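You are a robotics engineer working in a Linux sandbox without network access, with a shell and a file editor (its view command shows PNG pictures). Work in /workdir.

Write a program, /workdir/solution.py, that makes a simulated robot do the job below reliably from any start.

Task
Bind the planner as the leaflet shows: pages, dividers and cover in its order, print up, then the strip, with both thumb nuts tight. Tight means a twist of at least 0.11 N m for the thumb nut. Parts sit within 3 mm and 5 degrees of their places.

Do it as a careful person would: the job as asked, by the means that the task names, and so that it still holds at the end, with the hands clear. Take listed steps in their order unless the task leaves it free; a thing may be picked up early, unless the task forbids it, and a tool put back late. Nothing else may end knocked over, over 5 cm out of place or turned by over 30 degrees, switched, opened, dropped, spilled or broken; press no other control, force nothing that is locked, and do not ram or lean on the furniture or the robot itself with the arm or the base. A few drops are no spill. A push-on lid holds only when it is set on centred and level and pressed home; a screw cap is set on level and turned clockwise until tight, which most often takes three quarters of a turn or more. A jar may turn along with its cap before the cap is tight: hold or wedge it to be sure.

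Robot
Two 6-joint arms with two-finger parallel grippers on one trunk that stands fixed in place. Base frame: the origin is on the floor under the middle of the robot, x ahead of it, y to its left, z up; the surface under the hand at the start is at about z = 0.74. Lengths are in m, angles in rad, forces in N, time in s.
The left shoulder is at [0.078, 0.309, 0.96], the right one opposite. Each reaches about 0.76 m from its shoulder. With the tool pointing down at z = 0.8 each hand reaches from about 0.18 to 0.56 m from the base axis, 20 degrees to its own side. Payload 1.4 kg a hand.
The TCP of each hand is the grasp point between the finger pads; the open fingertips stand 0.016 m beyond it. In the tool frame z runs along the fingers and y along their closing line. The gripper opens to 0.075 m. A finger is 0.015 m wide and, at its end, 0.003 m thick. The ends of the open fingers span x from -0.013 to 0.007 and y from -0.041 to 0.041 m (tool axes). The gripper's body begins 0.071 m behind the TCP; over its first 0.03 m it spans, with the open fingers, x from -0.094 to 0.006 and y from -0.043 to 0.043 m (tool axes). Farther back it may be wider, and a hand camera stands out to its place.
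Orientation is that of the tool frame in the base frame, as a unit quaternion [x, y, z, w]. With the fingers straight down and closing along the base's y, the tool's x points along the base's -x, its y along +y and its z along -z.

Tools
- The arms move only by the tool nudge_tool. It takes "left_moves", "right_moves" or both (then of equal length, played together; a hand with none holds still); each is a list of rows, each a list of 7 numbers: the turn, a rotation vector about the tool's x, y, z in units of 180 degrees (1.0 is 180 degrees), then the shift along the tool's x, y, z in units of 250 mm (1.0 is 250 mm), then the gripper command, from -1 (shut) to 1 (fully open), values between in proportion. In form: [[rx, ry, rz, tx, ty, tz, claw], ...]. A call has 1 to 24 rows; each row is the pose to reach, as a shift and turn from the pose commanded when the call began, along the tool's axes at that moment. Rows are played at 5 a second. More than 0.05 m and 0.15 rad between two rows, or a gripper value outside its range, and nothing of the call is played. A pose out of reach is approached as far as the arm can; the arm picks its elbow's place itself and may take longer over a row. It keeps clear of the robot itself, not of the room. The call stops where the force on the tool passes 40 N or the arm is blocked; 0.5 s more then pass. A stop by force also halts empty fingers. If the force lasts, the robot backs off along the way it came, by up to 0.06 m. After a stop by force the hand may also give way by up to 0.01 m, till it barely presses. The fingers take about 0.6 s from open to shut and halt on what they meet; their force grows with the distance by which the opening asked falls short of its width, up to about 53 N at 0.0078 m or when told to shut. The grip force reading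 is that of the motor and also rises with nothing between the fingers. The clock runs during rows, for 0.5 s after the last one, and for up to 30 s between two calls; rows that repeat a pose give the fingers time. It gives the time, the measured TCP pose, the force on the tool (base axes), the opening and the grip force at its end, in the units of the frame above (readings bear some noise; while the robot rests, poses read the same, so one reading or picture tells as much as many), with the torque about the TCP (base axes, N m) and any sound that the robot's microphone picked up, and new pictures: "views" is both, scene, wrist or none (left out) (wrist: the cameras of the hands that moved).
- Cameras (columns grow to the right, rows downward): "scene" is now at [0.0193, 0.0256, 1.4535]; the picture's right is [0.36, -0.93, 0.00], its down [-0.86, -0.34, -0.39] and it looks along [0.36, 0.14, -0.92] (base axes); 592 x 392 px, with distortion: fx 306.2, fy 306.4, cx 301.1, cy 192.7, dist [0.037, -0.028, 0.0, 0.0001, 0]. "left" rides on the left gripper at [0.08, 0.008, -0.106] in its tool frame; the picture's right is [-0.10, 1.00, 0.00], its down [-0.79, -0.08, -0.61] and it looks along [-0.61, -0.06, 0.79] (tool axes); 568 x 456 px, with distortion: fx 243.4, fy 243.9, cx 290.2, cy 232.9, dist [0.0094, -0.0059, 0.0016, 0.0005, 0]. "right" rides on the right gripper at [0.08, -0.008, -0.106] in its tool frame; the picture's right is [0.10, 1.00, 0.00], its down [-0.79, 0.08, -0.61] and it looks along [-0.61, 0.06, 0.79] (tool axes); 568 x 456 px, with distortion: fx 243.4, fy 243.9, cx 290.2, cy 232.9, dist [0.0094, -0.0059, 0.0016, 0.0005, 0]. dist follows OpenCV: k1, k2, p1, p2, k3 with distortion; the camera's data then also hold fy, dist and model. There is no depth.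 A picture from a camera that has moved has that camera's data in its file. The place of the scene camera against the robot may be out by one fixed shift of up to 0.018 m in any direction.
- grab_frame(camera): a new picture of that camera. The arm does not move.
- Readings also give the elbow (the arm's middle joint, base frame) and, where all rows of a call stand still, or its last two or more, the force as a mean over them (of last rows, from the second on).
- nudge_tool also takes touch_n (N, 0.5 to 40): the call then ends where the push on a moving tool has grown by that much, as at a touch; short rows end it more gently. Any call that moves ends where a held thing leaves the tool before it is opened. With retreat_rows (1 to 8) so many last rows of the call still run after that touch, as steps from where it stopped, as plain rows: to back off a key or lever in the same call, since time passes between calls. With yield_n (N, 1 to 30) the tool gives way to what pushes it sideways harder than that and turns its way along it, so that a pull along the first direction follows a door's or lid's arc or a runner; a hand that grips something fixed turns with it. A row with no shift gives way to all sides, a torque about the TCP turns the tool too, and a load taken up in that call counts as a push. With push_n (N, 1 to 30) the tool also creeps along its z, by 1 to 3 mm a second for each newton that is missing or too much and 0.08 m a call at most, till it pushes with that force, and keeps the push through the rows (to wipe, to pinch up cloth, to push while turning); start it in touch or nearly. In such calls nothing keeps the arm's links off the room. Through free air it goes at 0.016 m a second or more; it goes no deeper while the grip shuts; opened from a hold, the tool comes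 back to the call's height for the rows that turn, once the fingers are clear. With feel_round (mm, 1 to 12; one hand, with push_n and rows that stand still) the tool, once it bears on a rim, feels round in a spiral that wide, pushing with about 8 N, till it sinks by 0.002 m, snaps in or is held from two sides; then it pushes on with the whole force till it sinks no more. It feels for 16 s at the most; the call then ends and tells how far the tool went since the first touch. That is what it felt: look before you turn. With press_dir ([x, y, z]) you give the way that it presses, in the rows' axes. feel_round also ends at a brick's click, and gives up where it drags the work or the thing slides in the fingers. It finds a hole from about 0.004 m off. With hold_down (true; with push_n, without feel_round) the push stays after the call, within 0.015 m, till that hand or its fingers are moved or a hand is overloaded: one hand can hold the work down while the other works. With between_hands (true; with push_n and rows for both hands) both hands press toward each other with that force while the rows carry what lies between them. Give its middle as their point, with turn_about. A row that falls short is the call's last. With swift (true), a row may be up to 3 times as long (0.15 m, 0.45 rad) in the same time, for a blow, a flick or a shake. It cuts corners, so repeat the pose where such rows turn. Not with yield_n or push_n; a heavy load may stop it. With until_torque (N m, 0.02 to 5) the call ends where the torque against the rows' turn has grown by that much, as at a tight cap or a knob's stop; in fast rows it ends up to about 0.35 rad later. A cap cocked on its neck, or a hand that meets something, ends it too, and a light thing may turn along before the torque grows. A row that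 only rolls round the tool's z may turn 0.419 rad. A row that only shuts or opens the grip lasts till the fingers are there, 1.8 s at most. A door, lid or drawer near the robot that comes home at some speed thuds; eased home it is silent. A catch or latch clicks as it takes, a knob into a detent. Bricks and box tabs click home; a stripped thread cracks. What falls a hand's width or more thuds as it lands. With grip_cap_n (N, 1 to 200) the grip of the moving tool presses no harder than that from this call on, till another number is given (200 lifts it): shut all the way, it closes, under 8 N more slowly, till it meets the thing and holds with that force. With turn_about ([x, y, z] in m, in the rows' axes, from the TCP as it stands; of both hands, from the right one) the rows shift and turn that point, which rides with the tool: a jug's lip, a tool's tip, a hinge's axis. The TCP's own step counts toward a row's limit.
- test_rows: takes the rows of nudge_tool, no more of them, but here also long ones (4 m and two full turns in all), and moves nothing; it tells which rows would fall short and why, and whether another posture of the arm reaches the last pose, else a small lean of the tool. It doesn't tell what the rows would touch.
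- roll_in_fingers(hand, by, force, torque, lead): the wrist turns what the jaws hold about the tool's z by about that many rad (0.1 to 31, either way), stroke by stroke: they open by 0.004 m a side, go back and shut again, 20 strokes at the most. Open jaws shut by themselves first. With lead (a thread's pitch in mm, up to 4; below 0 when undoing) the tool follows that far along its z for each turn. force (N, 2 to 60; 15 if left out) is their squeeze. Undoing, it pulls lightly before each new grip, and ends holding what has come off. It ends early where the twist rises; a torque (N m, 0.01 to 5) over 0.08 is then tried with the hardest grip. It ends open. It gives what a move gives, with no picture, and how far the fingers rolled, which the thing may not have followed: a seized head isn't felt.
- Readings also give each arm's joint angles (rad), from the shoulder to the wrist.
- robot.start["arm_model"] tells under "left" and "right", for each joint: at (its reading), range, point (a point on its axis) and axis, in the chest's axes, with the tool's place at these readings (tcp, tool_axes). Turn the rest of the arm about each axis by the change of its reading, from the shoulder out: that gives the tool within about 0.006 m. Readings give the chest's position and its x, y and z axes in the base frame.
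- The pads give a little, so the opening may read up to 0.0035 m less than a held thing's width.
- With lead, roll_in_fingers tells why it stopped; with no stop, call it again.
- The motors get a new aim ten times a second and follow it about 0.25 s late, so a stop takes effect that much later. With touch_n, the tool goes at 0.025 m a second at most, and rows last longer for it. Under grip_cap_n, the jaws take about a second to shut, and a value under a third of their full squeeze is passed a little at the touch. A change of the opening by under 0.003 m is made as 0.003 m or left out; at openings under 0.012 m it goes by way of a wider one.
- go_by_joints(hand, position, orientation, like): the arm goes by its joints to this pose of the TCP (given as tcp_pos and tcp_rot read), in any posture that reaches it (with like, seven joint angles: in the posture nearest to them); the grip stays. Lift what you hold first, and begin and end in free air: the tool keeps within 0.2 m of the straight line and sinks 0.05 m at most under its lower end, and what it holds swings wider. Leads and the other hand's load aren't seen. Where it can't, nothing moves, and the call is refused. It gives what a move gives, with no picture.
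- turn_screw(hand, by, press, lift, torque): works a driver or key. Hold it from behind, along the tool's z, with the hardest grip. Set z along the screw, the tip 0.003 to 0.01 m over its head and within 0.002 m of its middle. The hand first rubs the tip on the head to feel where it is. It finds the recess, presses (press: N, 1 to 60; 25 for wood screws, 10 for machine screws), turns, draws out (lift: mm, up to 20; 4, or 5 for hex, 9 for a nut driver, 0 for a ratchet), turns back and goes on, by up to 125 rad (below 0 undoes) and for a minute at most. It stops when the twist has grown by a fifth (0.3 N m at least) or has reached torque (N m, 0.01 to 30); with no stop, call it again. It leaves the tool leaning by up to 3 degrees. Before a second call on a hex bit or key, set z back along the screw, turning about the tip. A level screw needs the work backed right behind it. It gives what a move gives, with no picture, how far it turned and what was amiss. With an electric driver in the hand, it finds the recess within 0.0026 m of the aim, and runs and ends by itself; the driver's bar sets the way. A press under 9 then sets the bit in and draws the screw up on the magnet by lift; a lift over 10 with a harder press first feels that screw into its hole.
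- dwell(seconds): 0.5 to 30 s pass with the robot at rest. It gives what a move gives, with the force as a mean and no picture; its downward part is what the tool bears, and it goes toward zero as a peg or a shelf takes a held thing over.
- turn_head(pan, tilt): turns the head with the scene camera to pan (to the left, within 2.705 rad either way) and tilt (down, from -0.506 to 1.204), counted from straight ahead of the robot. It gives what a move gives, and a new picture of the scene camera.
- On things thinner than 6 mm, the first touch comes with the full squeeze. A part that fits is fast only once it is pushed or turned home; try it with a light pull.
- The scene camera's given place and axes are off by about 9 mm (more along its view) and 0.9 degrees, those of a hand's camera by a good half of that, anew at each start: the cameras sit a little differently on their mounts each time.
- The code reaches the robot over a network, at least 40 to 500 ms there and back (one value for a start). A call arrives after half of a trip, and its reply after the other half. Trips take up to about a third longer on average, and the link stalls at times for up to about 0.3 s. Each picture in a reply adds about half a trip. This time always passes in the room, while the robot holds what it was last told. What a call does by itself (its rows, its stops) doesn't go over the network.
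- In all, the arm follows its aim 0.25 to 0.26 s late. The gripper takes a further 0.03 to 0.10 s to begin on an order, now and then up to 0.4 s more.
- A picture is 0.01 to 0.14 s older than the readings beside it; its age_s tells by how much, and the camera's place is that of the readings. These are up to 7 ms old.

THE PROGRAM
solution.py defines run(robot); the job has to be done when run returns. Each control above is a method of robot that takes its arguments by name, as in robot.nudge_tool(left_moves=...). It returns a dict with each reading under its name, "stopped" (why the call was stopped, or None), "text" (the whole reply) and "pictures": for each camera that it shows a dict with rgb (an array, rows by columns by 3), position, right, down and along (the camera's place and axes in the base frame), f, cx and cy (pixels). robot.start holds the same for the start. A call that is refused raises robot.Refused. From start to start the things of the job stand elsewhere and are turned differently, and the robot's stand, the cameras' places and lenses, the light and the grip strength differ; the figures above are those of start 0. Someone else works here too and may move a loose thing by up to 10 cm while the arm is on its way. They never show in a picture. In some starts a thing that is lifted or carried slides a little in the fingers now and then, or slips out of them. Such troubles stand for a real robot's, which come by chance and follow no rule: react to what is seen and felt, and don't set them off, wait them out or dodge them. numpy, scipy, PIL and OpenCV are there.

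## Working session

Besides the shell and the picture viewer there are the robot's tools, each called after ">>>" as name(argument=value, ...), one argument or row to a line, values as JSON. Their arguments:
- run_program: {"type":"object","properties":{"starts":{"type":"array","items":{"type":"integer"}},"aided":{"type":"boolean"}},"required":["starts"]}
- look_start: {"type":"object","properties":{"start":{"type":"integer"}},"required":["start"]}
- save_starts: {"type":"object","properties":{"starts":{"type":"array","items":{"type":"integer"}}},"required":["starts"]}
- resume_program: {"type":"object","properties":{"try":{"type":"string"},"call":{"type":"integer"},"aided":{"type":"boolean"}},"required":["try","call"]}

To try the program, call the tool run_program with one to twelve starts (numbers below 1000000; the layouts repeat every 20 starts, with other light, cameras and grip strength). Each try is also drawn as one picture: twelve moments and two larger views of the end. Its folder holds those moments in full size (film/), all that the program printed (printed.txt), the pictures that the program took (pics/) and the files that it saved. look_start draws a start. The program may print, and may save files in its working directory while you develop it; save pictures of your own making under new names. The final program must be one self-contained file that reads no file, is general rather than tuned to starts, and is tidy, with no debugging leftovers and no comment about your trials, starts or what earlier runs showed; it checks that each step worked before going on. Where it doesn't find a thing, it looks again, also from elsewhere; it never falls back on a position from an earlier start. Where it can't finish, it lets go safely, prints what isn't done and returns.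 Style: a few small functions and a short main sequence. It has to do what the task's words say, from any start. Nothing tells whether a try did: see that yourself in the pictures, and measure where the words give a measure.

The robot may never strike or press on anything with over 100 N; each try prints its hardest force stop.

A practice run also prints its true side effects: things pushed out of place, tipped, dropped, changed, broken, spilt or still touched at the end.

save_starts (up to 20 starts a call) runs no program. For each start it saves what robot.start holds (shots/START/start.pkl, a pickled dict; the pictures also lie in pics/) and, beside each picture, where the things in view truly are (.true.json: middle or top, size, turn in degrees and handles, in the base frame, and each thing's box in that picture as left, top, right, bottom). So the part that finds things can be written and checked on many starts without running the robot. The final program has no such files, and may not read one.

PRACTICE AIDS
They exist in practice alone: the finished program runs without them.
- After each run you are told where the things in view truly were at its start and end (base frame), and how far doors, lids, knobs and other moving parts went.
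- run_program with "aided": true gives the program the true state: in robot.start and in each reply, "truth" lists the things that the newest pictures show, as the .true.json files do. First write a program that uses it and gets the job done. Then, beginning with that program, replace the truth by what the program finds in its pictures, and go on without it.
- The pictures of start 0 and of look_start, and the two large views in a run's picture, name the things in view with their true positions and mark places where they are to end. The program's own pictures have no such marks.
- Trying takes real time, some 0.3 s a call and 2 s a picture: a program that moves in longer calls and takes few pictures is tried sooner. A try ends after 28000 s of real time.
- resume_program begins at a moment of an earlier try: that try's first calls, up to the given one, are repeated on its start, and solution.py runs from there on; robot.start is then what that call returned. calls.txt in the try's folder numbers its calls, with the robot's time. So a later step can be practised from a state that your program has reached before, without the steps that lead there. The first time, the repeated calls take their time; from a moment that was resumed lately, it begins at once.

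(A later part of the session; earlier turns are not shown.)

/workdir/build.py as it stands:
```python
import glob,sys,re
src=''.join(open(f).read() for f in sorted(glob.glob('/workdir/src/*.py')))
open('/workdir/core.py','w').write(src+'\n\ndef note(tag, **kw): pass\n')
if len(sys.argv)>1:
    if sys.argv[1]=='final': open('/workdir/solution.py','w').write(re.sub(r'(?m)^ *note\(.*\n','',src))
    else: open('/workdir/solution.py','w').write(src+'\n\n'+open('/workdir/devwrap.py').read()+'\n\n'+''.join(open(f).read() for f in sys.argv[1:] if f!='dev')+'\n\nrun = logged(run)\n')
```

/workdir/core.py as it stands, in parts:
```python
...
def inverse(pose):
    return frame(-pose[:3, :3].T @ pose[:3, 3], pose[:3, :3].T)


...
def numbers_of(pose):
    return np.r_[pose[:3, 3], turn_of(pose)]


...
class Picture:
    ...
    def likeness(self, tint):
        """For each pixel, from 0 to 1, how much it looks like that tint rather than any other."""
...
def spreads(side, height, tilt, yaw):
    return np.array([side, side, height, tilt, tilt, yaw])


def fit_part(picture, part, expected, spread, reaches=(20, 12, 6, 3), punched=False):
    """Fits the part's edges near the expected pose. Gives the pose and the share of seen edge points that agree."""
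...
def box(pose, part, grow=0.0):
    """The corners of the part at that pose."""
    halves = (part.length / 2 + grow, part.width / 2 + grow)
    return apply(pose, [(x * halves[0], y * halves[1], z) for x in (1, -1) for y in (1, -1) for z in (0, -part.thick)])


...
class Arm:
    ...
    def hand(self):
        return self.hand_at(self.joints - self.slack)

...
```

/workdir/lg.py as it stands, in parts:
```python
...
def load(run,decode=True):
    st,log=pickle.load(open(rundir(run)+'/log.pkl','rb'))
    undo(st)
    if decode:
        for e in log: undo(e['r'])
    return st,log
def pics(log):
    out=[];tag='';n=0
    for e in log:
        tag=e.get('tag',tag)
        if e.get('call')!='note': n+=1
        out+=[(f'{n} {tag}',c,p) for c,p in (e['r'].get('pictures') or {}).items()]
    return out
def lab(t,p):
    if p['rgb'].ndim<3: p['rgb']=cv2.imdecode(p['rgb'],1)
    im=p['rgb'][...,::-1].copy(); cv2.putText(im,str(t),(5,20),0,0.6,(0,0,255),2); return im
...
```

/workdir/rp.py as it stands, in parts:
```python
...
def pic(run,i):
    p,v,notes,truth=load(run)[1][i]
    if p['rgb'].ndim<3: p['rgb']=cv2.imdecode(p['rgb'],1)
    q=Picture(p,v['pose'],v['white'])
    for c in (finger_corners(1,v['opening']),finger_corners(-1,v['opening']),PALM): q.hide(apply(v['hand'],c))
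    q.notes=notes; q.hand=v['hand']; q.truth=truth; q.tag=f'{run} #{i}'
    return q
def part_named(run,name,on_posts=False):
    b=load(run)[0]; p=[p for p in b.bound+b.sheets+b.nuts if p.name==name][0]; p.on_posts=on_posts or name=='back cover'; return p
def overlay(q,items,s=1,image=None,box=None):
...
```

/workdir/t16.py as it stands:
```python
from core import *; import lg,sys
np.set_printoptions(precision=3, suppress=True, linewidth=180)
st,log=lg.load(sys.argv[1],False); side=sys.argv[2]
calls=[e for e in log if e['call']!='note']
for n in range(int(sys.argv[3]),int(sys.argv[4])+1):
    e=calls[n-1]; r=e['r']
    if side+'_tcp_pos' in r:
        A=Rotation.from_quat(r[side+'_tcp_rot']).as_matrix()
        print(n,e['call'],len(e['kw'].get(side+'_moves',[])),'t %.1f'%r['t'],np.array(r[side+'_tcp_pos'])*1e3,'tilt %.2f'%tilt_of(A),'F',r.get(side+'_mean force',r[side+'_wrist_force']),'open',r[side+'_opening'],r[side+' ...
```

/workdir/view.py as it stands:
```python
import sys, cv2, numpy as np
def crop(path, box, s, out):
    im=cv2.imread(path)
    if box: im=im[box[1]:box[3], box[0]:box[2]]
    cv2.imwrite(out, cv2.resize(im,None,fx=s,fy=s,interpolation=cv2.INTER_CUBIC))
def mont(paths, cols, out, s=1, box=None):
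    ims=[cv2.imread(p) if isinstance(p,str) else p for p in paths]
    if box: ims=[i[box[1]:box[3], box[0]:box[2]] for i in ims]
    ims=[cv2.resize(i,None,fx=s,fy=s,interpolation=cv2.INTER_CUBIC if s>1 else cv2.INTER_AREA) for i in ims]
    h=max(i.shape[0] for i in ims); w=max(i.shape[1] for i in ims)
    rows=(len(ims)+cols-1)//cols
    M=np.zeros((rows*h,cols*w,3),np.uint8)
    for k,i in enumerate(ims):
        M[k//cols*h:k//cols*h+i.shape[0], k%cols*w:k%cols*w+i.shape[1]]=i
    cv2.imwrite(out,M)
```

View /workdir/v/b.png

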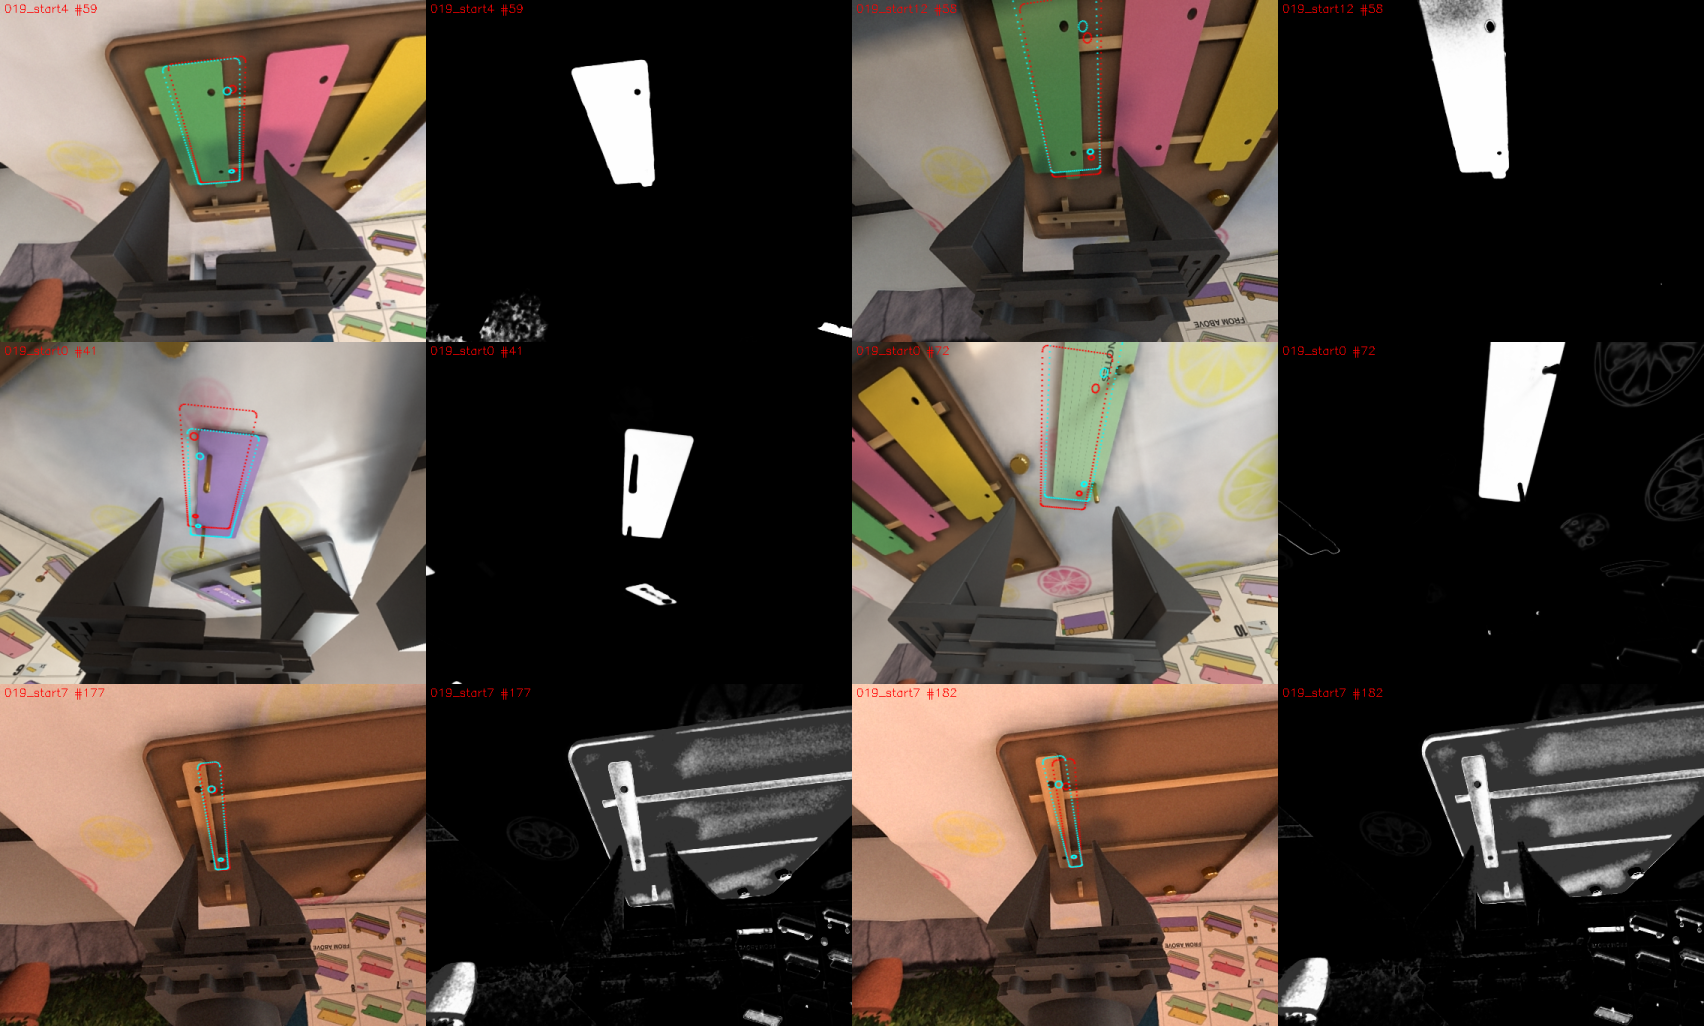

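```bash
cd /workdir; python3 tr.py 019_start0 72 81 | cut -c1-150; python3 t16.py 019_start0 right 74 81;python3 t16.py 019_start0 left 74 81 | tail -3; echo; python3 tr.py 019_start0 186 198 | cut -c1-150; echo; python3 tr.py 019_start3 268 297 | cut -c1-150; python3 t16.py 019_start3 left 276 290; echo; python3 tr.py 019_start7 440 468 | cut -c1-150;  python3 tr.py 019_start14 seat low| cut -c1-150
```

```text
73#31 sight back cover share=0.957 pose=(409 128 3.9 140d) was=(410 127 3.0 140d) tilt=0.00529
75#32 sight back cover share=0.971 pose=(407 128 1.7 140d) was=(409 128 3.9 140d) tilt=0.00556
75#32 grasp back cover miss=-1.4 -1.0 -1.1 depth=0.0055
77#33 sight back cover share=0.979 pose=(408 128 3.6 140d) was=(407 128 1.7 140d) tilt=0.00686
77#33 grasp back cover miss=-1.4 -1.0 -0.9 depth=0.0055
79#34 sight back cover share=0.964 pose=(408 127 2.3 140d) was=(408 128 3.6 140d) tilt=0.00508
79#34 grasp back cover miss=-0.3 -0.8 -1.0 depth=0.0055
80#34 gripped back cover opening=0
80#34 trouble lost hold of the back cover
74 nudge_tool 11 t 247.8 [383.8 144.9 764.9] tilt 0.23 F [-2.7, -4.99, 2.86] open 0.075 0.0  
76 nudge_tool 9 t 250.8 [384.5 145.5 766.9] tilt 0.24 F [4.47, 4.97, 1.2] open 0.075 0.0  
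78 nudge_tool 9 t 253.6 [382.8 145.5 765.5] tilt 0.24 F [0.47, 0.56, 1.09] open 0.075 0.0  
80 nudge_tool 3 t 259.8 [380.7 144.5 765.6] tilt 0.23 F [-1.9, -3.17, 1.53] open 0.0 25.7  
81 nudge_tool 0 t 261.0 [380.7 144.6 765.6] tilt 0.23 F [-3.36, -5.27, 1.47] open 0.0 25.5  
78 nudge_tool 0 t 253.6 [269.5 481.  969.9] tilt 0.04 F [2.05, 1.2, 0.57] open 0.075 0.2  
80 nudge_tool 0 t 259.8 [269.  480.8 969.9] tilt 0.05 F [2.19, 1.32, 0.57] open 0.075 0.1  
81 nudge_tool 3 t 261.0 [269.  480.8 969.9] tilt 0.05 F [1.88, 1.29, 0.61] open 0.075 0.0  

187#65 sight green pages share=0.954 pose=(301 119 11.4 -30d) was=(300 120 11.5 -30d) tilt=0.00782
190#66 sight green divider share=0.963 pose=(259 -211 13.4 -2d) was=(260 -210 12.9 -2d) tilt=0.00602
192#67 sight green divider share=0.896 pose=(258 -210 13.7 -2d) was=(259 -211 13.4 -2d) tilt=0.00291
194#68 sight green divider share=0.887 pose=(258 -210 13.7 -2d) was=(258 -210 13.7 -2d) tilt=0.00382
194#68 grasp green divider miss=-0.7 0.1 -5.9 depth=0.006
195#68 gripped green divider opening=0.0555
196 nudge_tool !! stopped in row 11 (right hand): the held thing left the tool; the commanded pose is now the measured one  t: 565.8 left_tcp_pos: [0.
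197#68 trouble lost hold of the green divider

268#100 load pink divider share=0.855 slip=-0.3 -0.1 0.0 3.4 -0.7 -0.4
268#100 planner share=0.735 moved=0.0 -0.4 0.0 0.0 0.0 0.2
268#100 misses misses=-0.7 1.5 2.3 -0.7 1.7 2.5
271#101 load pink divider share=0.841 slip=0.2 0.1 0.0 -5.3 0.6 0.4
271#101 planner share=0.647 moved=0.3 -0.2 0.1 0.0 0.1 0.1
271#101 misses misses=-0.6 0.1 2.4 -0.6 0.3 2.3
273#102 load pink divider share=0.863 slip=-0.3 -0.1 0.0 10.9 0.1 -0.5
273#102 planner share=0.844 moved=-0.1 -0.4 -0.0 0.0 -0.0 0.2
273#102 misses misses=-0.5 -0.8 -6.7 -0.5 -0.6 -6.9
274#102 low misses=-0.1 -0.2 4.5 2.1 -0.5 0.3
277#103 seat pink divider share=0.9 miss=0.9 1.0 0.3 13.1 -1.0 8.9
277#103 state 
281#104 inspect front cover left hint=(613 375 11.5 -87d) found=(614 378 14.4 -87d)
284#105 sight front cover share=0.977 pose=(614 378 14.8 -87d) was=(614 378 14.4 -87d) tilt=0.00209
286#106 sight front cover share=0.901 pose=(613 378 13.1 -87d) was=(614 378 14.8 -87d) tilt=0.00228
288#107 sight front cover share=0.93 pose=(613 378 14.2 -87d) was=(613 378 13.1 -87d) tilt=0.00393
288#107 grasp front cover miss=0.4 -1.8 -4.1 depth=0.006
289#107 gripped front cover opening=0.0292
289#107 trouble lost hold of the front cover
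295#108 inspect pink divider left hint=(418 69 36.3 1d) found=(419 64 34.2 1d)
297#109 inspect front cover left hint=(615 378 14.2 -87d) found=(630 379 13.1 -86d)
276 nudge_tool 0 t 729.4 [273.5 483.6 973.1] tilt 0.02 F [0.02, 0.1, -0.22] open 0.0685 0.1  
278 nudge_tool 0 t 735.8 [273.4 483.6 973.4] tilt 0.02 F [-0.5, -0.2, 0.3] open 0.0685 0.0  
279 nudge_tool 0 t 737.0 [273.4 483.6 973.4] tilt 0.02 F [0.9, -0.7, -0.7] open 0.0685 0.1  
280 nudge_tool 20 t 741.9 [596.4 360.4 872.1] tilt 0.35 F [-6.74, -0.55, -0.7] open 0.0685 0.0  
282 nudge_tool 24 t 750.5 [608.6 408.2 818.1] tilt 0.33 F [-0.63, -0.73, 1.27] open 0.075 0.0  
283 nudge_tool 2 t 751.7 [609.  408.3 816.9] tilt 0.33 F [0.96, -0.01, 1.18] open 0.075 0.0  
285 nudge_tool 10 t 755.2 [609.3 403.9 781.6] tilt 0.33 F [0.3, 0.28, 1.39] open 0.075 0.0  
287 nudge_tool 11 t 758.9 [606.3 407.4 767.9] tilt 0.33 F [-0.48, -0.34, 4.17] open 0.075 0.1  
289 nudge_tool 3 t 765.8 [610.8 408.2 769.1] tilt 0.34 F [-0.53, -0.34, 4.87] open 0.0292 6.1  
290 nudge_tool 3 t 767.9 [611.4 407.5 771.3] tilt 0.34 F [-0.2, -0.11, 0.38] open 0.042 0.0  

440#157 sight strip share=0.859 pose=(562 -25 18.4 95d) was=(562 -25 18.3 95d) tilt=0.00468
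442#158 sight strip share=0.817 pose=(562 -25 17.8 95d) was=(562 -25 18.4 95d) tilt=0.00236
442#158 grasp strip miss=-3.8 5.1 -3.1 depth=0.006
445#159 sight strip share=0.803 pose=(561 -23 17.3 95d) was=(562 -25 17.8 95d) tilt=0.00219
445#159 grasp strip miss=-1.6 -1.4 -2.2 depth=0.006
447#160 sight strip share=0.803 pose=(560 -23 16.5 95d) was=(561 -23 17.3 95d) tilt=0.000763
447#160 grasp strip miss=-1.6 -1.4 -2.2 depth=0.006
447#160 trouble could not get the fingers round the strip
455#161 inspect front cover left hint=(374 232 35.0 -1d) found=(374 233 35.1 -1d)
458#162 inspect strip right hint=(560 -23 16.5 95d) found=(563 -24 17.9 95d)
460#163 sight strip share=0.908 pose=(562 -24 18.5 95d) was=(563 -24 17.9 95d) tilt=0.0102
462#164 sight strip share=0.775 pose=(561 -22 18.0 95d) was=(562 -24 18.5 95d) tilt=0.00204
464#165 sight strip share=0.782 pose=(560 -21 17.2 95d) was=(561 -22 18.0 95d) tilt=0.00125
464#165 grasp strip miss=-1.5 -1.1 -2.1 depth=0.006
466#166 sight strip share=0.782 pose=(560 -21 17.4 95d) was=(560 -21 17.2 95d) tilt=0.00121
466#166 grasp strip miss=-1.3 -1.1 -2.2 depth=0.006
468#167 sight strip share=0.796 pose=(561 -20 17.5 95d) was=(560 -21 17.4 95d) tilt=0.00231
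468#167 grasp strip miss=-2.3 -1.1 -2.0 depth=0.006
468#167 trouble could not get the fingers round the strip
108#43 low misses=-0.2 0.1 2.8 -0.5 -0.1 0.2
111#44 seat green pages share=0.964 miss=0.2 -0.2 0.3 -1.0 -15.2 -0.4
142#54 low misses=0.1 0.3 7.9 0.4 -0.7 2.8
145#55 seat green divider share=0.95 miss=-0.6 -4.4 0.3 -1.9 -15.8 55.1
147#56 seat green divider share=0.95 miss=-0.2 -4.5 0.1 -2.4 -19.0 54.4
149#57 seat green divider share=0.957 miss=0.1 -4.1 -0.0 4.9 -19.3 53.8
```

```bash
cd /workdir; cat > e6.py <<'E'
import pickle
def run(robot):
    calls = CALLS
    robot.grab_frame(camera='right')
    for name, kw in calls:
        getattr(robot, name)(**kw)
        robot.grab_frame(camera='right')
E
python3 - <<'E'
import lg,numpy as np
st,log=lg.load('019_start5',False)
C=[e for e in log if e['call']!='note']
calls=[(e['call'],e['kw']) for e in C[145:148]]
np.set_printoptions(precision=1,suppress=True,linewidth=150)
for n,k in calls: print(n,{a:b for a,b in k.items() if 'moves' not in a}); print(np.array(k['right_moves'])[:,:6]*([3141]*3+[250]*3))
open('e6b.py','w').write('CALLS = '+repr(calls)+'\n')
E
python3 build.py e6b.py e6.py
```

```text
nudge_tool {}
[[  1.2 -11.9  -0.4  -1.9   0.4  -3.7]
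 [ -1.   -2.6  -0.7   1.2  -0.1   2.2]
 [ -1.3  -1.8  23.5   2.5   0.9   8. ]
 [ -1.5  -0.9  23.9   3.8   0.9  13.9]
 [ -1.6   0.   24.4   5.2   0.9  19.7]
 [ -1.7   0.4  24.6   5.7   0.9  22.1]
 [ -1.8   0.5  24.7   6.    0.8  23.2]
 [ -1.8   0.6  24.8   6.2   0.8  23.9]
 [ -1.8   0.7  24.8   6.3   0.8  24.4]
 [ -1.8   0.7  24.8   6.3   0.8  24.4]
 [ -1.8   0.7  24.8   6.3   0.8  24.4]
 [ -1.8   0.7  24.8   6.3   0.8  24.4]
 [ -1.8   0.7  24.8   6.3   0.8  24.4]]
nudge_tool {'grip_cap_n': 200}
[[0. 0. 0. 0. 0. 0.]
 [0. 0. 0. 0. 0. 0.]
 [0. 0. 0. 0. 0. 0.]]
nudge_tool {}
[[ -2.  -59.3  -3.7 -17.5   0.1 -27.3]
 [ -4.  -64.7  -0.4 -21.    0.4 -42.4]
 [ -4.  -64.7  -0.4 -22.7   0.9 -54.3]
 [ -4.  -64.7  -0.4 -24.5   1.3 -66.2]
 [ -4.  -64.7  -0.4 -26.2   1.7 -78.2]
 [ -4.  -64.7  -0.4 -26.9   1.9 -82.9]
 [ -4.  -64.7  -0.4 -27.2   2.  -85.3]
 [ -4.  -64.7  -0.4 -27.4   2.1 -86.7]
 [ -4.  -64.7  -0.4 -27.6   2.1 -87.7]
 [ -4.  -64.7  -0.4 -27.6   2.1 -87.7]
 [ -4.  -64.7  -0.4 -27.6   2.1 -87.7]
 [ -4.  -64.7  -0.4 -27.6   2.1 -87.7]
 [ -4.  -64.7  -0.4 -27.6   2.1 -87.7]]
```

>>> resume_program(
  try="019_start5",
  call=145,
  aided=true,
)

```text
start 5: the program ran to its end; ended at 415 s after 7 calls; force stops 0; side effects: none; picture: runs/020_start5/film.png
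truly, at the start (base frame, m): planner back cover middle [0.554, 0.08, 0.764], turned -15.0 degrees; green page block middle [0.414, 0.396, 0.756], turned -7.0 degrees; green divider middle [0.379, -0.216, 0.753], turned -3.0 degrees; yellow page block middle [0.403, 0.309, 0.756], turned -7.0 degrees; yellow divider middle [0.388, -0.041, 0.753], turned -3.0 degrees; pink page block middle [0.425, 0.484, 0.756], turned -7.0 degrees; pink divider middle [0.383, -0.129, 0.753], turned -3.0 degrees; planner front cover middle [0.563, 0.378, 0.753], turned -97.0 degrees; binding strip middle [0.528, -0.186, 0.754], turned -93.0 degrees; thumb nut middle [0.511, -0.014, 0.751], turned 117.0 degrees; thumb nut middle [0.551, -0.032, 0.751], turned -93.0 degrees; brown divider tray middle [0.435, -0.131, 0.746], turned -93.0 degrees; grey page tray middle [0.468, 0.39, 0.746], turned -97.0 degrees
truly, at the end (base frame, m): planner back cover middle [0.382, 0.137, 0.764], turned 56.0 degrees; green page block middle [0.383, 0.138, 0.747], turned 56.0 degrees; green divider middle [0.386, 0.142, 0.752], turned 56.0 degrees; yellow page block middle [0.403, 0.309, 0.756], turned -7.0 degrees; yellow divider middle [0.388, -0.041, 0.753], turned -3.0 degrees; pink page block middle [0.425, 0.484, 0.756], turned -7.0 degrees; pink divider middle [0.383, -0.129, 0.753], turned -3.0 degrees; planner front cover middle [0.563, 0.378, 0.753], turned -97.0 degrees; binding strip middle [0.528, -0.186, 0.754], turned -93.0 degrees; thumb nut middle [0.511, -0.014, 0.751], turned 117.0 degrees; thumb nut middle [0.551, -0.032, 0.751], turned -93.0 degrees; brown divider tray middle [0.435, -0.131, 0.746], turned -93.0 degrees; grey page tray middle [0.468, 0.39, 0.746], turned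 -97.0 degrees; planner leaflet middle [0.785, 0.204, 0.873], turned -85.0 degrees
calls 7 cpu 0
```

```bash
cd /workdir; python3 - <<'E'
import lg,cv2,numpy as np
from view import mont
P=lg.pics(lg.load('020_start5',False)[1])
def im(i,box,s): 
    a=lg.lab('',P[i][2]); return cv2.resize(a[box[1]:box[3],box[0]:box[2]],None,fx=s,fy=s,interpolation=cv2.INTER_CUBIC)
mont([im(i,(200,50,410,320),2) for i in range(4)],4,'v/b.png')
E
```

```text
(no output)
```

View /workdir/v/b.png

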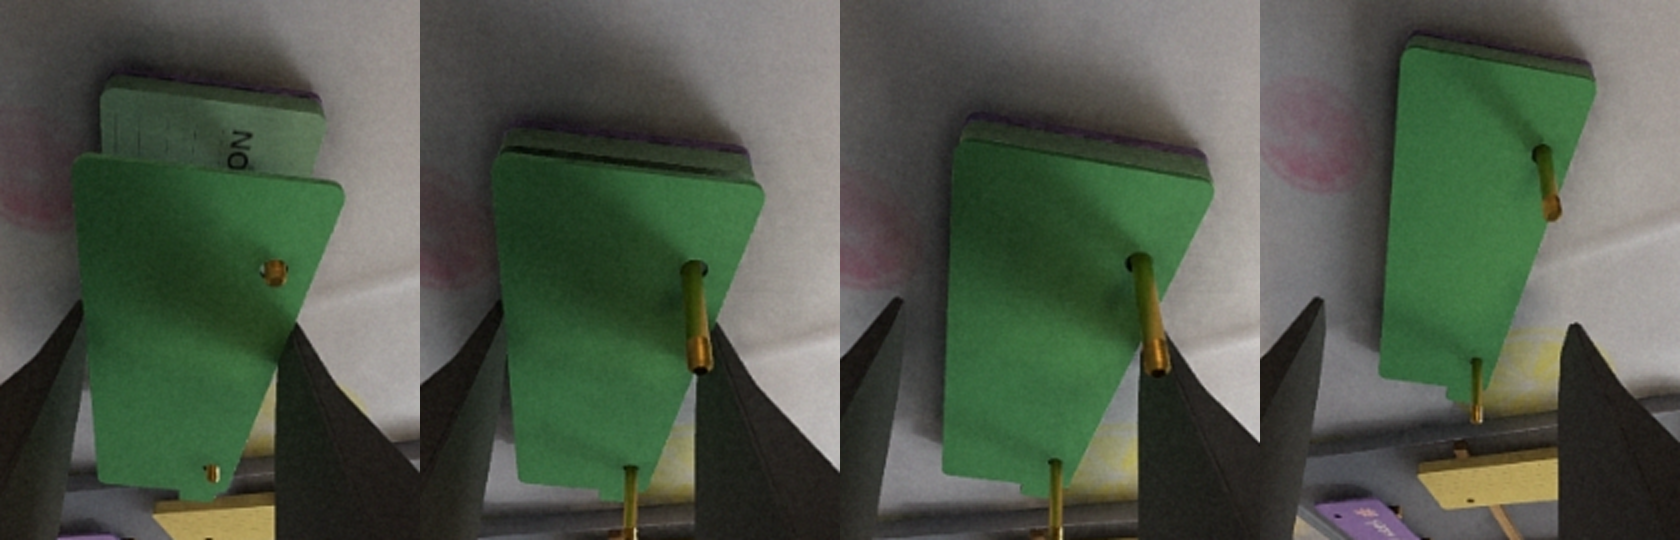

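```bash
cd /workdir; sed -i "s/, 'grip_cap_n': 200//" e6b.py; grep -c grip_cap e6b.py; python3 build.py e6b.py e6.py; python3 tr.py 019_start17 318 400 | cut -c1-140 | grep -v "^[0-9#]* load" | head -60
```

```text
0
318#114 sight strip share=0.866 pose=(454 -125 16.5 87d) was=(453 -127 16.0 87d) tilt=0.00921
320#115 sight strip share=0.937 pose=(454 -125 16.0 87d) was=(454 -125 16.5 87d) tilt=0.0117
320#115 grasp strip miss=1.7 -0.5 -6.6 depth=0.006
321#115 gripped strip opening=0.0177
324#116 planner share=0.959 moved=-0.2 -0.0 0.1 -0.0 -0.0 0.5
324#116 misses misses=-2.4 1.6 18.1 -2.4 1.5 17.9
327#117 planner share=0.952 moved=0.1 -0.2 0.0 -0.0 -0.0 -0.4
327#117 misses misses=-0.7 0.6 2.7 -0.7 0.9 2.3
330#118 planner share=0.937 moved=-0.2 -0.5 0.1 -0.0 0.0 0.5
330#118 misses misses=-0.8 1.3 1.5 -0.8 0.8 2.2
333#119 planner share=0.935 moved=-0.0 -0.4 0.1 -0.0 -0.0 -0.1
333#119 misses misses=-0.1 0.1 2.0 -0.1 0.0 1.8
335#120 planner share=0.917 moved=0.8 0.3 -0.2 0.0 0.1 -0.1
335#120 misses misses=-0.7 -0.5 -3.2 -0.7 -0.5 -2.6
338#121 planner share=0.986 moved=-0.1 -0.6 0.0 -0.0 0.0 0.2
338#121 misses misses=2.7 -0.6 16.5 2.7 0.0 16.2
341#122 planner share=0.935 moved=-0.3 -0.1 0.1 -0.0 -0.1 0.3
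341#122 misses misses=-2.7 -1.1 -0.4 -2.7 -1.4 0.7
344#123 planner share=0.952 moved=-0.1 -0.1 -0.0 -0.0 0.0 -0.0
344#123 misses misses=0.8 0.3 3.3 0.8 0.0 2.5
346#124 planner share=0.917 moved=0.5 0.6 -0.2 0.0 0.1 0.2
346#124 misses misses=-1.1 -0.5 -3.0 -1.1 -0.7 -2.3
349#125 planner share=0.957 moved=0.1 -0.4 -0.1 -0.0 0.1 -0.3
349#125 misses misses=1.3 -1.0 17.5 1.3 -0.9 16.9
352#126 planner share=0.952 moved=-0.4 -0.3 0.1 -0.0 -0.0 0.3
352#126 misses misses=0.6 0.2 2.3 0.6 0.0 2.4
354#127 planner share=0.917 moved=0.7 0.6 -0.2 0.0 0.1 0.2
354#127 misses misses=-1.8 -0.5 -3.1 -1.8 -0.7 -2.4
355#127 trouble could not get the strip on the posts
367#128 inspect front cover left hint=(262 196 34.0 -105d) found=(263 196 33.7 -105d)
370#129 inspect strip right hint=(454 -125 16.0 87d) found=(446 -122 15.9 86d)
373#130 sight front cover share=1 pose=(262 198 34.2 -105d) was=(263 196 33.7 -105d) tilt=0.0154
376#131 sight front cover share=0.944 pose=(262 197 34.2 -105d) was=(262 198 34.2 -105d) tilt=0.00496
379#132 sight strip share=0.986 pose=(453 -122 16.2 87d) was=(446 -122 15.9 86d) tilt=0.00747
381#133 sight strip share=0.979 pose=(454 -121 16.2 87d) was=(453 -122 16.2 87d) tilt=0.00873
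383#134 sight strip share=0.958 pose=(454 -120 14.4 87d) was=(454 -121 16.2 87d) tilt=0.0078
383#134 grasp strip miss=1.9 1.6 -6.8 depth=0.006
384#134 gripped strip opening=0.017
387#135 planner share=0.945 moved=0.0 -0.5 -0.1 -0.0 -0.0 -1.1
387#135 misses misses=-2.7 -1.8 17.8 -2.7 -2.1 17.2
390#136 planner share=1 moved=0.1 -0.2 0.0 -0.0 0.0 -0.1
390#136 misses misses=-0.4 -0.8 2.2 -0.4 -1.6 1.9
393#137 planner share=0.984 moved=0.1 -0.3 0.0 -0.0 -0.1 -0.6
393#137 misses misses=0.2 0.0 1.8 0.2 -0.1 2.0
395#138 planner share=0.948 moved=0.0 -0.4 0.0 -0.0 -0.1 -0.7
395#138 misses misses=-0.8 0.1 -8.2 -0.8 -0.1 -7.6
396#138 low misses=-0.5 -0.1 2.2 1.8 -1.9 -2.4
399#139 seat strip share=0.818 miss=1.3 -0.4 -0.3 -2.5 0.2 3.5
399#139 state 
```

>>> resume_program(
  try="019_start5",
  call=145,
  aided=true,
)

```text
start 5: the program ran to its end; ended at 415 s after 7 calls; force stops 0; side effects: none; picture: runs/021_start5/film.png
truly, at the start (base frame, m): planner back cover middle [0.554, 0.08, 0.764], turned -15.0 degrees; green page block middle [0.414, 0.396, 0.756], turned -7.0 degrees; green divider middle [0.379, -0.216, 0.753], turned -3.0 degrees; yellow page block middle [0.403, 0.309, 0.756], turned -7.0 degrees; yellow divider middle [0.388, -0.041, 0.753], turned -3.0 degrees; pink page block middle [0.425, 0.484, 0.756], turned -7.0 degrees; pink divider middle [0.383, -0.129, 0.753], turned -3.0 degrees; planner front cover middle [0.563, 0.378, 0.753], turned -97.0 degrees; binding strip middle [0.528, -0.186, 0.754], turned -93.0 degrees; thumb nut middle [0.511, -0.014, 0.751], turned 117.0 degrees; thumb nut middle [0.551, -0.032, 0.751], turned -93.0 degrees; brown divider tray middle [0.435, -0.131, 0.746], turned -93.0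 degrees; grey page tray middle [0.468, 0.39, 0.746], turned -97.0 degrees
truly, at the end (base frame, m): planner back cover middle [0.382, 0.137, 0.764], turned 56.0 degrees; green page block middle [0.383, 0.138, 0.747], turned 56.0 degrees; green divider middle [0.386, 0.142, 0.752], turned 56.0 degrees; yellow page block middle [0.403, 0.309, 0.756], turned -7.0 degrees; yellow divider middle [0.388, -0.041, 0.753], turned -3.0 degrees; pink page block middle [0.425, 0.484, 0.756], turned -7.0 degrees; pink divider middle [0.383, -0.129, 0.753], turned -3.0 degrees; planner front cover middle [0.563, 0.378, 0.753], turned -97.0 degrees; thumb nut middle [0.511, -0.014, 0.751], turned 117.0 degrees; brown divider tray middle [0.435, -0.131, 0.746], turned -93.0 degrees; grey page tray middle [0.468, 0.39, 0.746], turned -97.0 degrees; planner leaflet middle [0.785, 0.204, 0.873], turned -85.0 degrees
calls 7 cpu 0
```

```bash
cd /workdir; python3 tr.py 019_start17 318 400 load | cut -c1-140; for s in 3 7 17; do python3 tr.py 019_start$s load misses low seat gripped | awk '/gripped/{printf "\n%s %s %s: ", $1,$3,$4; first=1} / load /{if(first){sub(/.*slip=/,""); printf "slip(%s) ",$0; first=0}} / misses misses/{sub(/.*=/,""); printf "%s ",$3} / seat /{sub(/.*share=/,""); printf "seat %s",$0}'; done
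```

```text
324#116 load strip share=0.647 slip=-2.2 0.3 -0.5 -7.6 5.5 -5.2
327#117 load strip share=0.674 slip=-0.8 -0.0 -0.3 29.3 2.3 -0.3
330#118 load strip share=0.651 slip=-2.2 0.1 -0.2 -4.1 -8.5 -0.6
333#119 load strip share=0.663 slip=-0.5 -0.0 -0.2 6.4 0.3 0.1
335#120 load strip share=0.686 slip=0.2 -0.0 -0.2 -7.3 -7.6 0.9
338#121 load strip share=0.698 slip=2.5 -0.1 0.4 -11.9 6.8 1.7
341#122 load strip share=0.663 slip=-2.5 0.1 -0.2 -0.6 -9.3 -2.0
344#123 load strip share=0.651 slip=1.2 -0.1 -0.0 9.8 5.8 1.3
346#124 load strip share=0.663 slip=-1.1 0.0 -0.2 -16.9 -15.0 0.5
349#125 load strip share=0.647 slip=1.2 -0.0 0.1 -4.5 4.7 0.5
352#126 load strip share=0.694 slip=0.2 -0.0 0.1 3.5 0.1 0.1
354#127 load strip share=0.675 slip=-1.4 0.0 0.3 -14.3 -8.0 0.0
387#135 load strip share=0.659 slip=-1.8 -0.0 -0.3 -2.3 3.3 -0.9
390#136 load strip share=0.681 slip=-0.2 0.0 -0.1 6.9 1.2 -0.9
393#137 load strip share=0.692 slip=-0.4 0.0 -0.1 3.1 -1.2 -0.7
395#138 load strip share=0.736 slip=-0.9 0.0 -0.1 -3.2 -4.1 -1.1

78#33 back cover: 
101#40 green pages: slip(0.6 -0.3 -0.8 3.0 -2.4 -4.1) 12.8 2.6 1.1 -7.2 seat 0.979 miss=-0.1 -0.5 1.8 -11.6 5.5 0.8
132#51 green divider: slip(-0.4 0.1 -0.3 -5.0 -3.4 4.7) 17.1 1.1 2.9 -5.8 seat 0.929 miss=1.0 -0.1 1.1 17.2 2.2 -0.8
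163#62 yellow pages: slip(0.3 -0.0 -0.2 -0.5 0.4 -8.0) 13.9 3.0 1.7 -7.0 seat 0.971 miss=-0.1 -1.1 0.4 -12.2 6.5 -2.8
192#73 yellow divider: slip(0.8 -0.0 -0.6 9.4 -3.1 -2.1) 17.8 1.8 1.8 4.2 1.8 -7.6 seat 0.921 miss=0.8 2.0 0.8 10.7 7.5 1.1
229#86 pink pages: slip(0.1 -0.0 0.1 2.7 -1.5 -4.7) 15.2 2.9 1.0 -8.2 seat 0.979 miss=-0.3 -0.0 0.2 -13.3 7.0 1.4
259#97 pink divider: slip(0.7 0.1 -0.5 -1.3 -2.8 0.4) 16.4 4.1 2.3 2.4 -6.7 seat 0.9 miss=0.9 1.0 0.3 13.1 -1.0 8.9
289#107 front cover: 
76#33 back cover: 
91#37 back cover: 
112#44 green pages: slip(0.1 0.3 0.1 3.1 -1.6 10.2) 17.6 0.5 1.9 2.8 1.4 2.1 3.3 -1.5 18.5 0.6 2.5 -6.4 seat 0.971 miss=0.4 1.0 -1.0 -3.5 -4.4 -18.5
251#88 green divider: slip(-0.0 0.1 -1.3 -21.7 0.1 -3.6) 16.3 3.0 1.4 -6.7 seat 0.957 miss=0.2 -0.2 -0.4 -8.5 -2.4 1.8
280#99 yellow pages: slip(0.3 -0.0 -0.3 0.2 -3.2 -3.2) 16.3 2.1 -7.6 seat 0.964 miss=-0.1 -0.1 -0.7 -0.2 -4.2 1.6
306#109 yellow divider: slip(0.8 -0.3 -0.4 -16.7 0.4 -12.8) 17.0 1.0 2.2 2.9 2.1 -6.8 seat 0.957 miss=-0.1 0.5 -0.8 -6.4 4.7 3.1
342#122 pink pages: slip(0.4 0.3 0.1 4.7 -5.2 7.3) 17.1 1.4 -7.6 seat 1 miss=-0.3 0.3 -0.8 -10.0 -0.5 1.6
368#132 pink divider: slip(0.9 0.1 -0.3 -24.0 3.7 3.4) 17.3 1.4 0.9 2.2 2.8 -5.6 seat 0.943 miss=0.2 -0.4 -0.3 -7.9 3.5 3.7
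398#143 front cover: 
418#149 front cover: slip(-0.7 0.0 -1.2 -3.4 40.1 -5.5) 21.6 0.7 2.5 -6.7 seat 1 miss=0.7 0.5 -0.2 -11.0 3.4 -2.7
488#173 strip opening=0.0175: 
76#33 back cover: 
100#40 green pages: slip(0.6 0.0 -0.4 2.0 3.2 8.7) 17.0 1.7 2.8 -6.8 seat 0.964 miss=-0.2 -2.8 0.2 -9.4 -10.6 1.2
134#51 green divider: slip(-0.3 -0.3 -0.0 -2.6 2.0 2.5) 16.7 2.4 -7.9 seat 0.954 miss=0.7 -0.9 -0.3 -0.6 -5.1 -0.1
163#61 yellow pages: slip(-0.1 -0.2 -0.4 0.1 0.5 0.2) 16.4 2.1 0.5 -9.2 seat 0.981 miss=0.7 -0.7 -0.3 -6.4 -5.9 1.4
193#72 yellow divider: slip(0.2 -0.1 0.0 -10.9 3.6 -8.3) 18.3 0.5 3.1 -6.3 seat 0.929 miss=0.1 -0.5 -0.5 -13.3 -3.5 -1.7
225#83 pink pages: slip(0.3 -0.4 -0.2 5.3 2.2 -3.7) 16.2 2.6 2.8 -7.0 seat 0.957 miss=0.3 0.6 -0.1 -8.8 -5.1 -1.2
260#94 pink divider: slip(-0.0 -0.1 -0.3 -10.5 3.6 -1.5) 17.0 2.5 -5.0 seat 0.923 miss=-0.6 0.2 -0.3 -9.6 -2.7 -3.6
289#104 front cover: slip(-0.5 0.3 0.3 -7.2 8.5 -6.0) 18.1 1.9 3.0 -5.9 seat 1 miss=0.5 0.5 0.4 -8.7 -1.2 -1.8
321#115 strip opening=0.0177: slip(-2.2 0.3 -0.5 -7.6 5.5 -5.2) 18.1 2.7 1.5 2.0 -3.2 16.5 -0.4 3.3 -3.0 17.5 2.3 -3.1 
384#134 strip opening=0.017: slip(-1.8 -0.0 -0.3 -2.3 3.3 -0.9) 17.8 2.2 1.8 -8.2 seat 0.818 miss=1.3 -0.4 -0.3 -2.5 0.2 3.5
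```

```bash
cd /workdir; python3 - <<'E'
from rp import *
run='019_start17'; strip=part_named(run,'strip')
q=pic(run,115); pose=[n for n in q.notes if n['tag']=='sight'][0]['kw']['pose']
held=inverse(q.hand)@pose
ims=[overlay(q,[(strip,pose)],3,box=(220,40,380,300))]
for i in (116,119):
    q=pic(run,i)
    p,sh=fit_part(q,strip,q.hand@held,spreads(.004,.004,.08,.04),reaches=(16,10,6,3),punched=True)
    print(sh,numbers_of(inverse(q.hand@held)@p)*1e3)
    ims.append(overlay(q,[(strip,p)],3,box=(220,40,380,300)))
ims.append(overlay(q,[],3,image=q.likeness('wood'),box=(220,40,380,300)))
mont(ims,4,'v/b.png')
E
```

```text
0.6470588235294118 [ -1.989  -0.108   4.143  -5.756 -16.378  -4.592]
0.6395348837209303 [ -1.164  -0.191   4.156  11.084 -11.507  -3.413]
```

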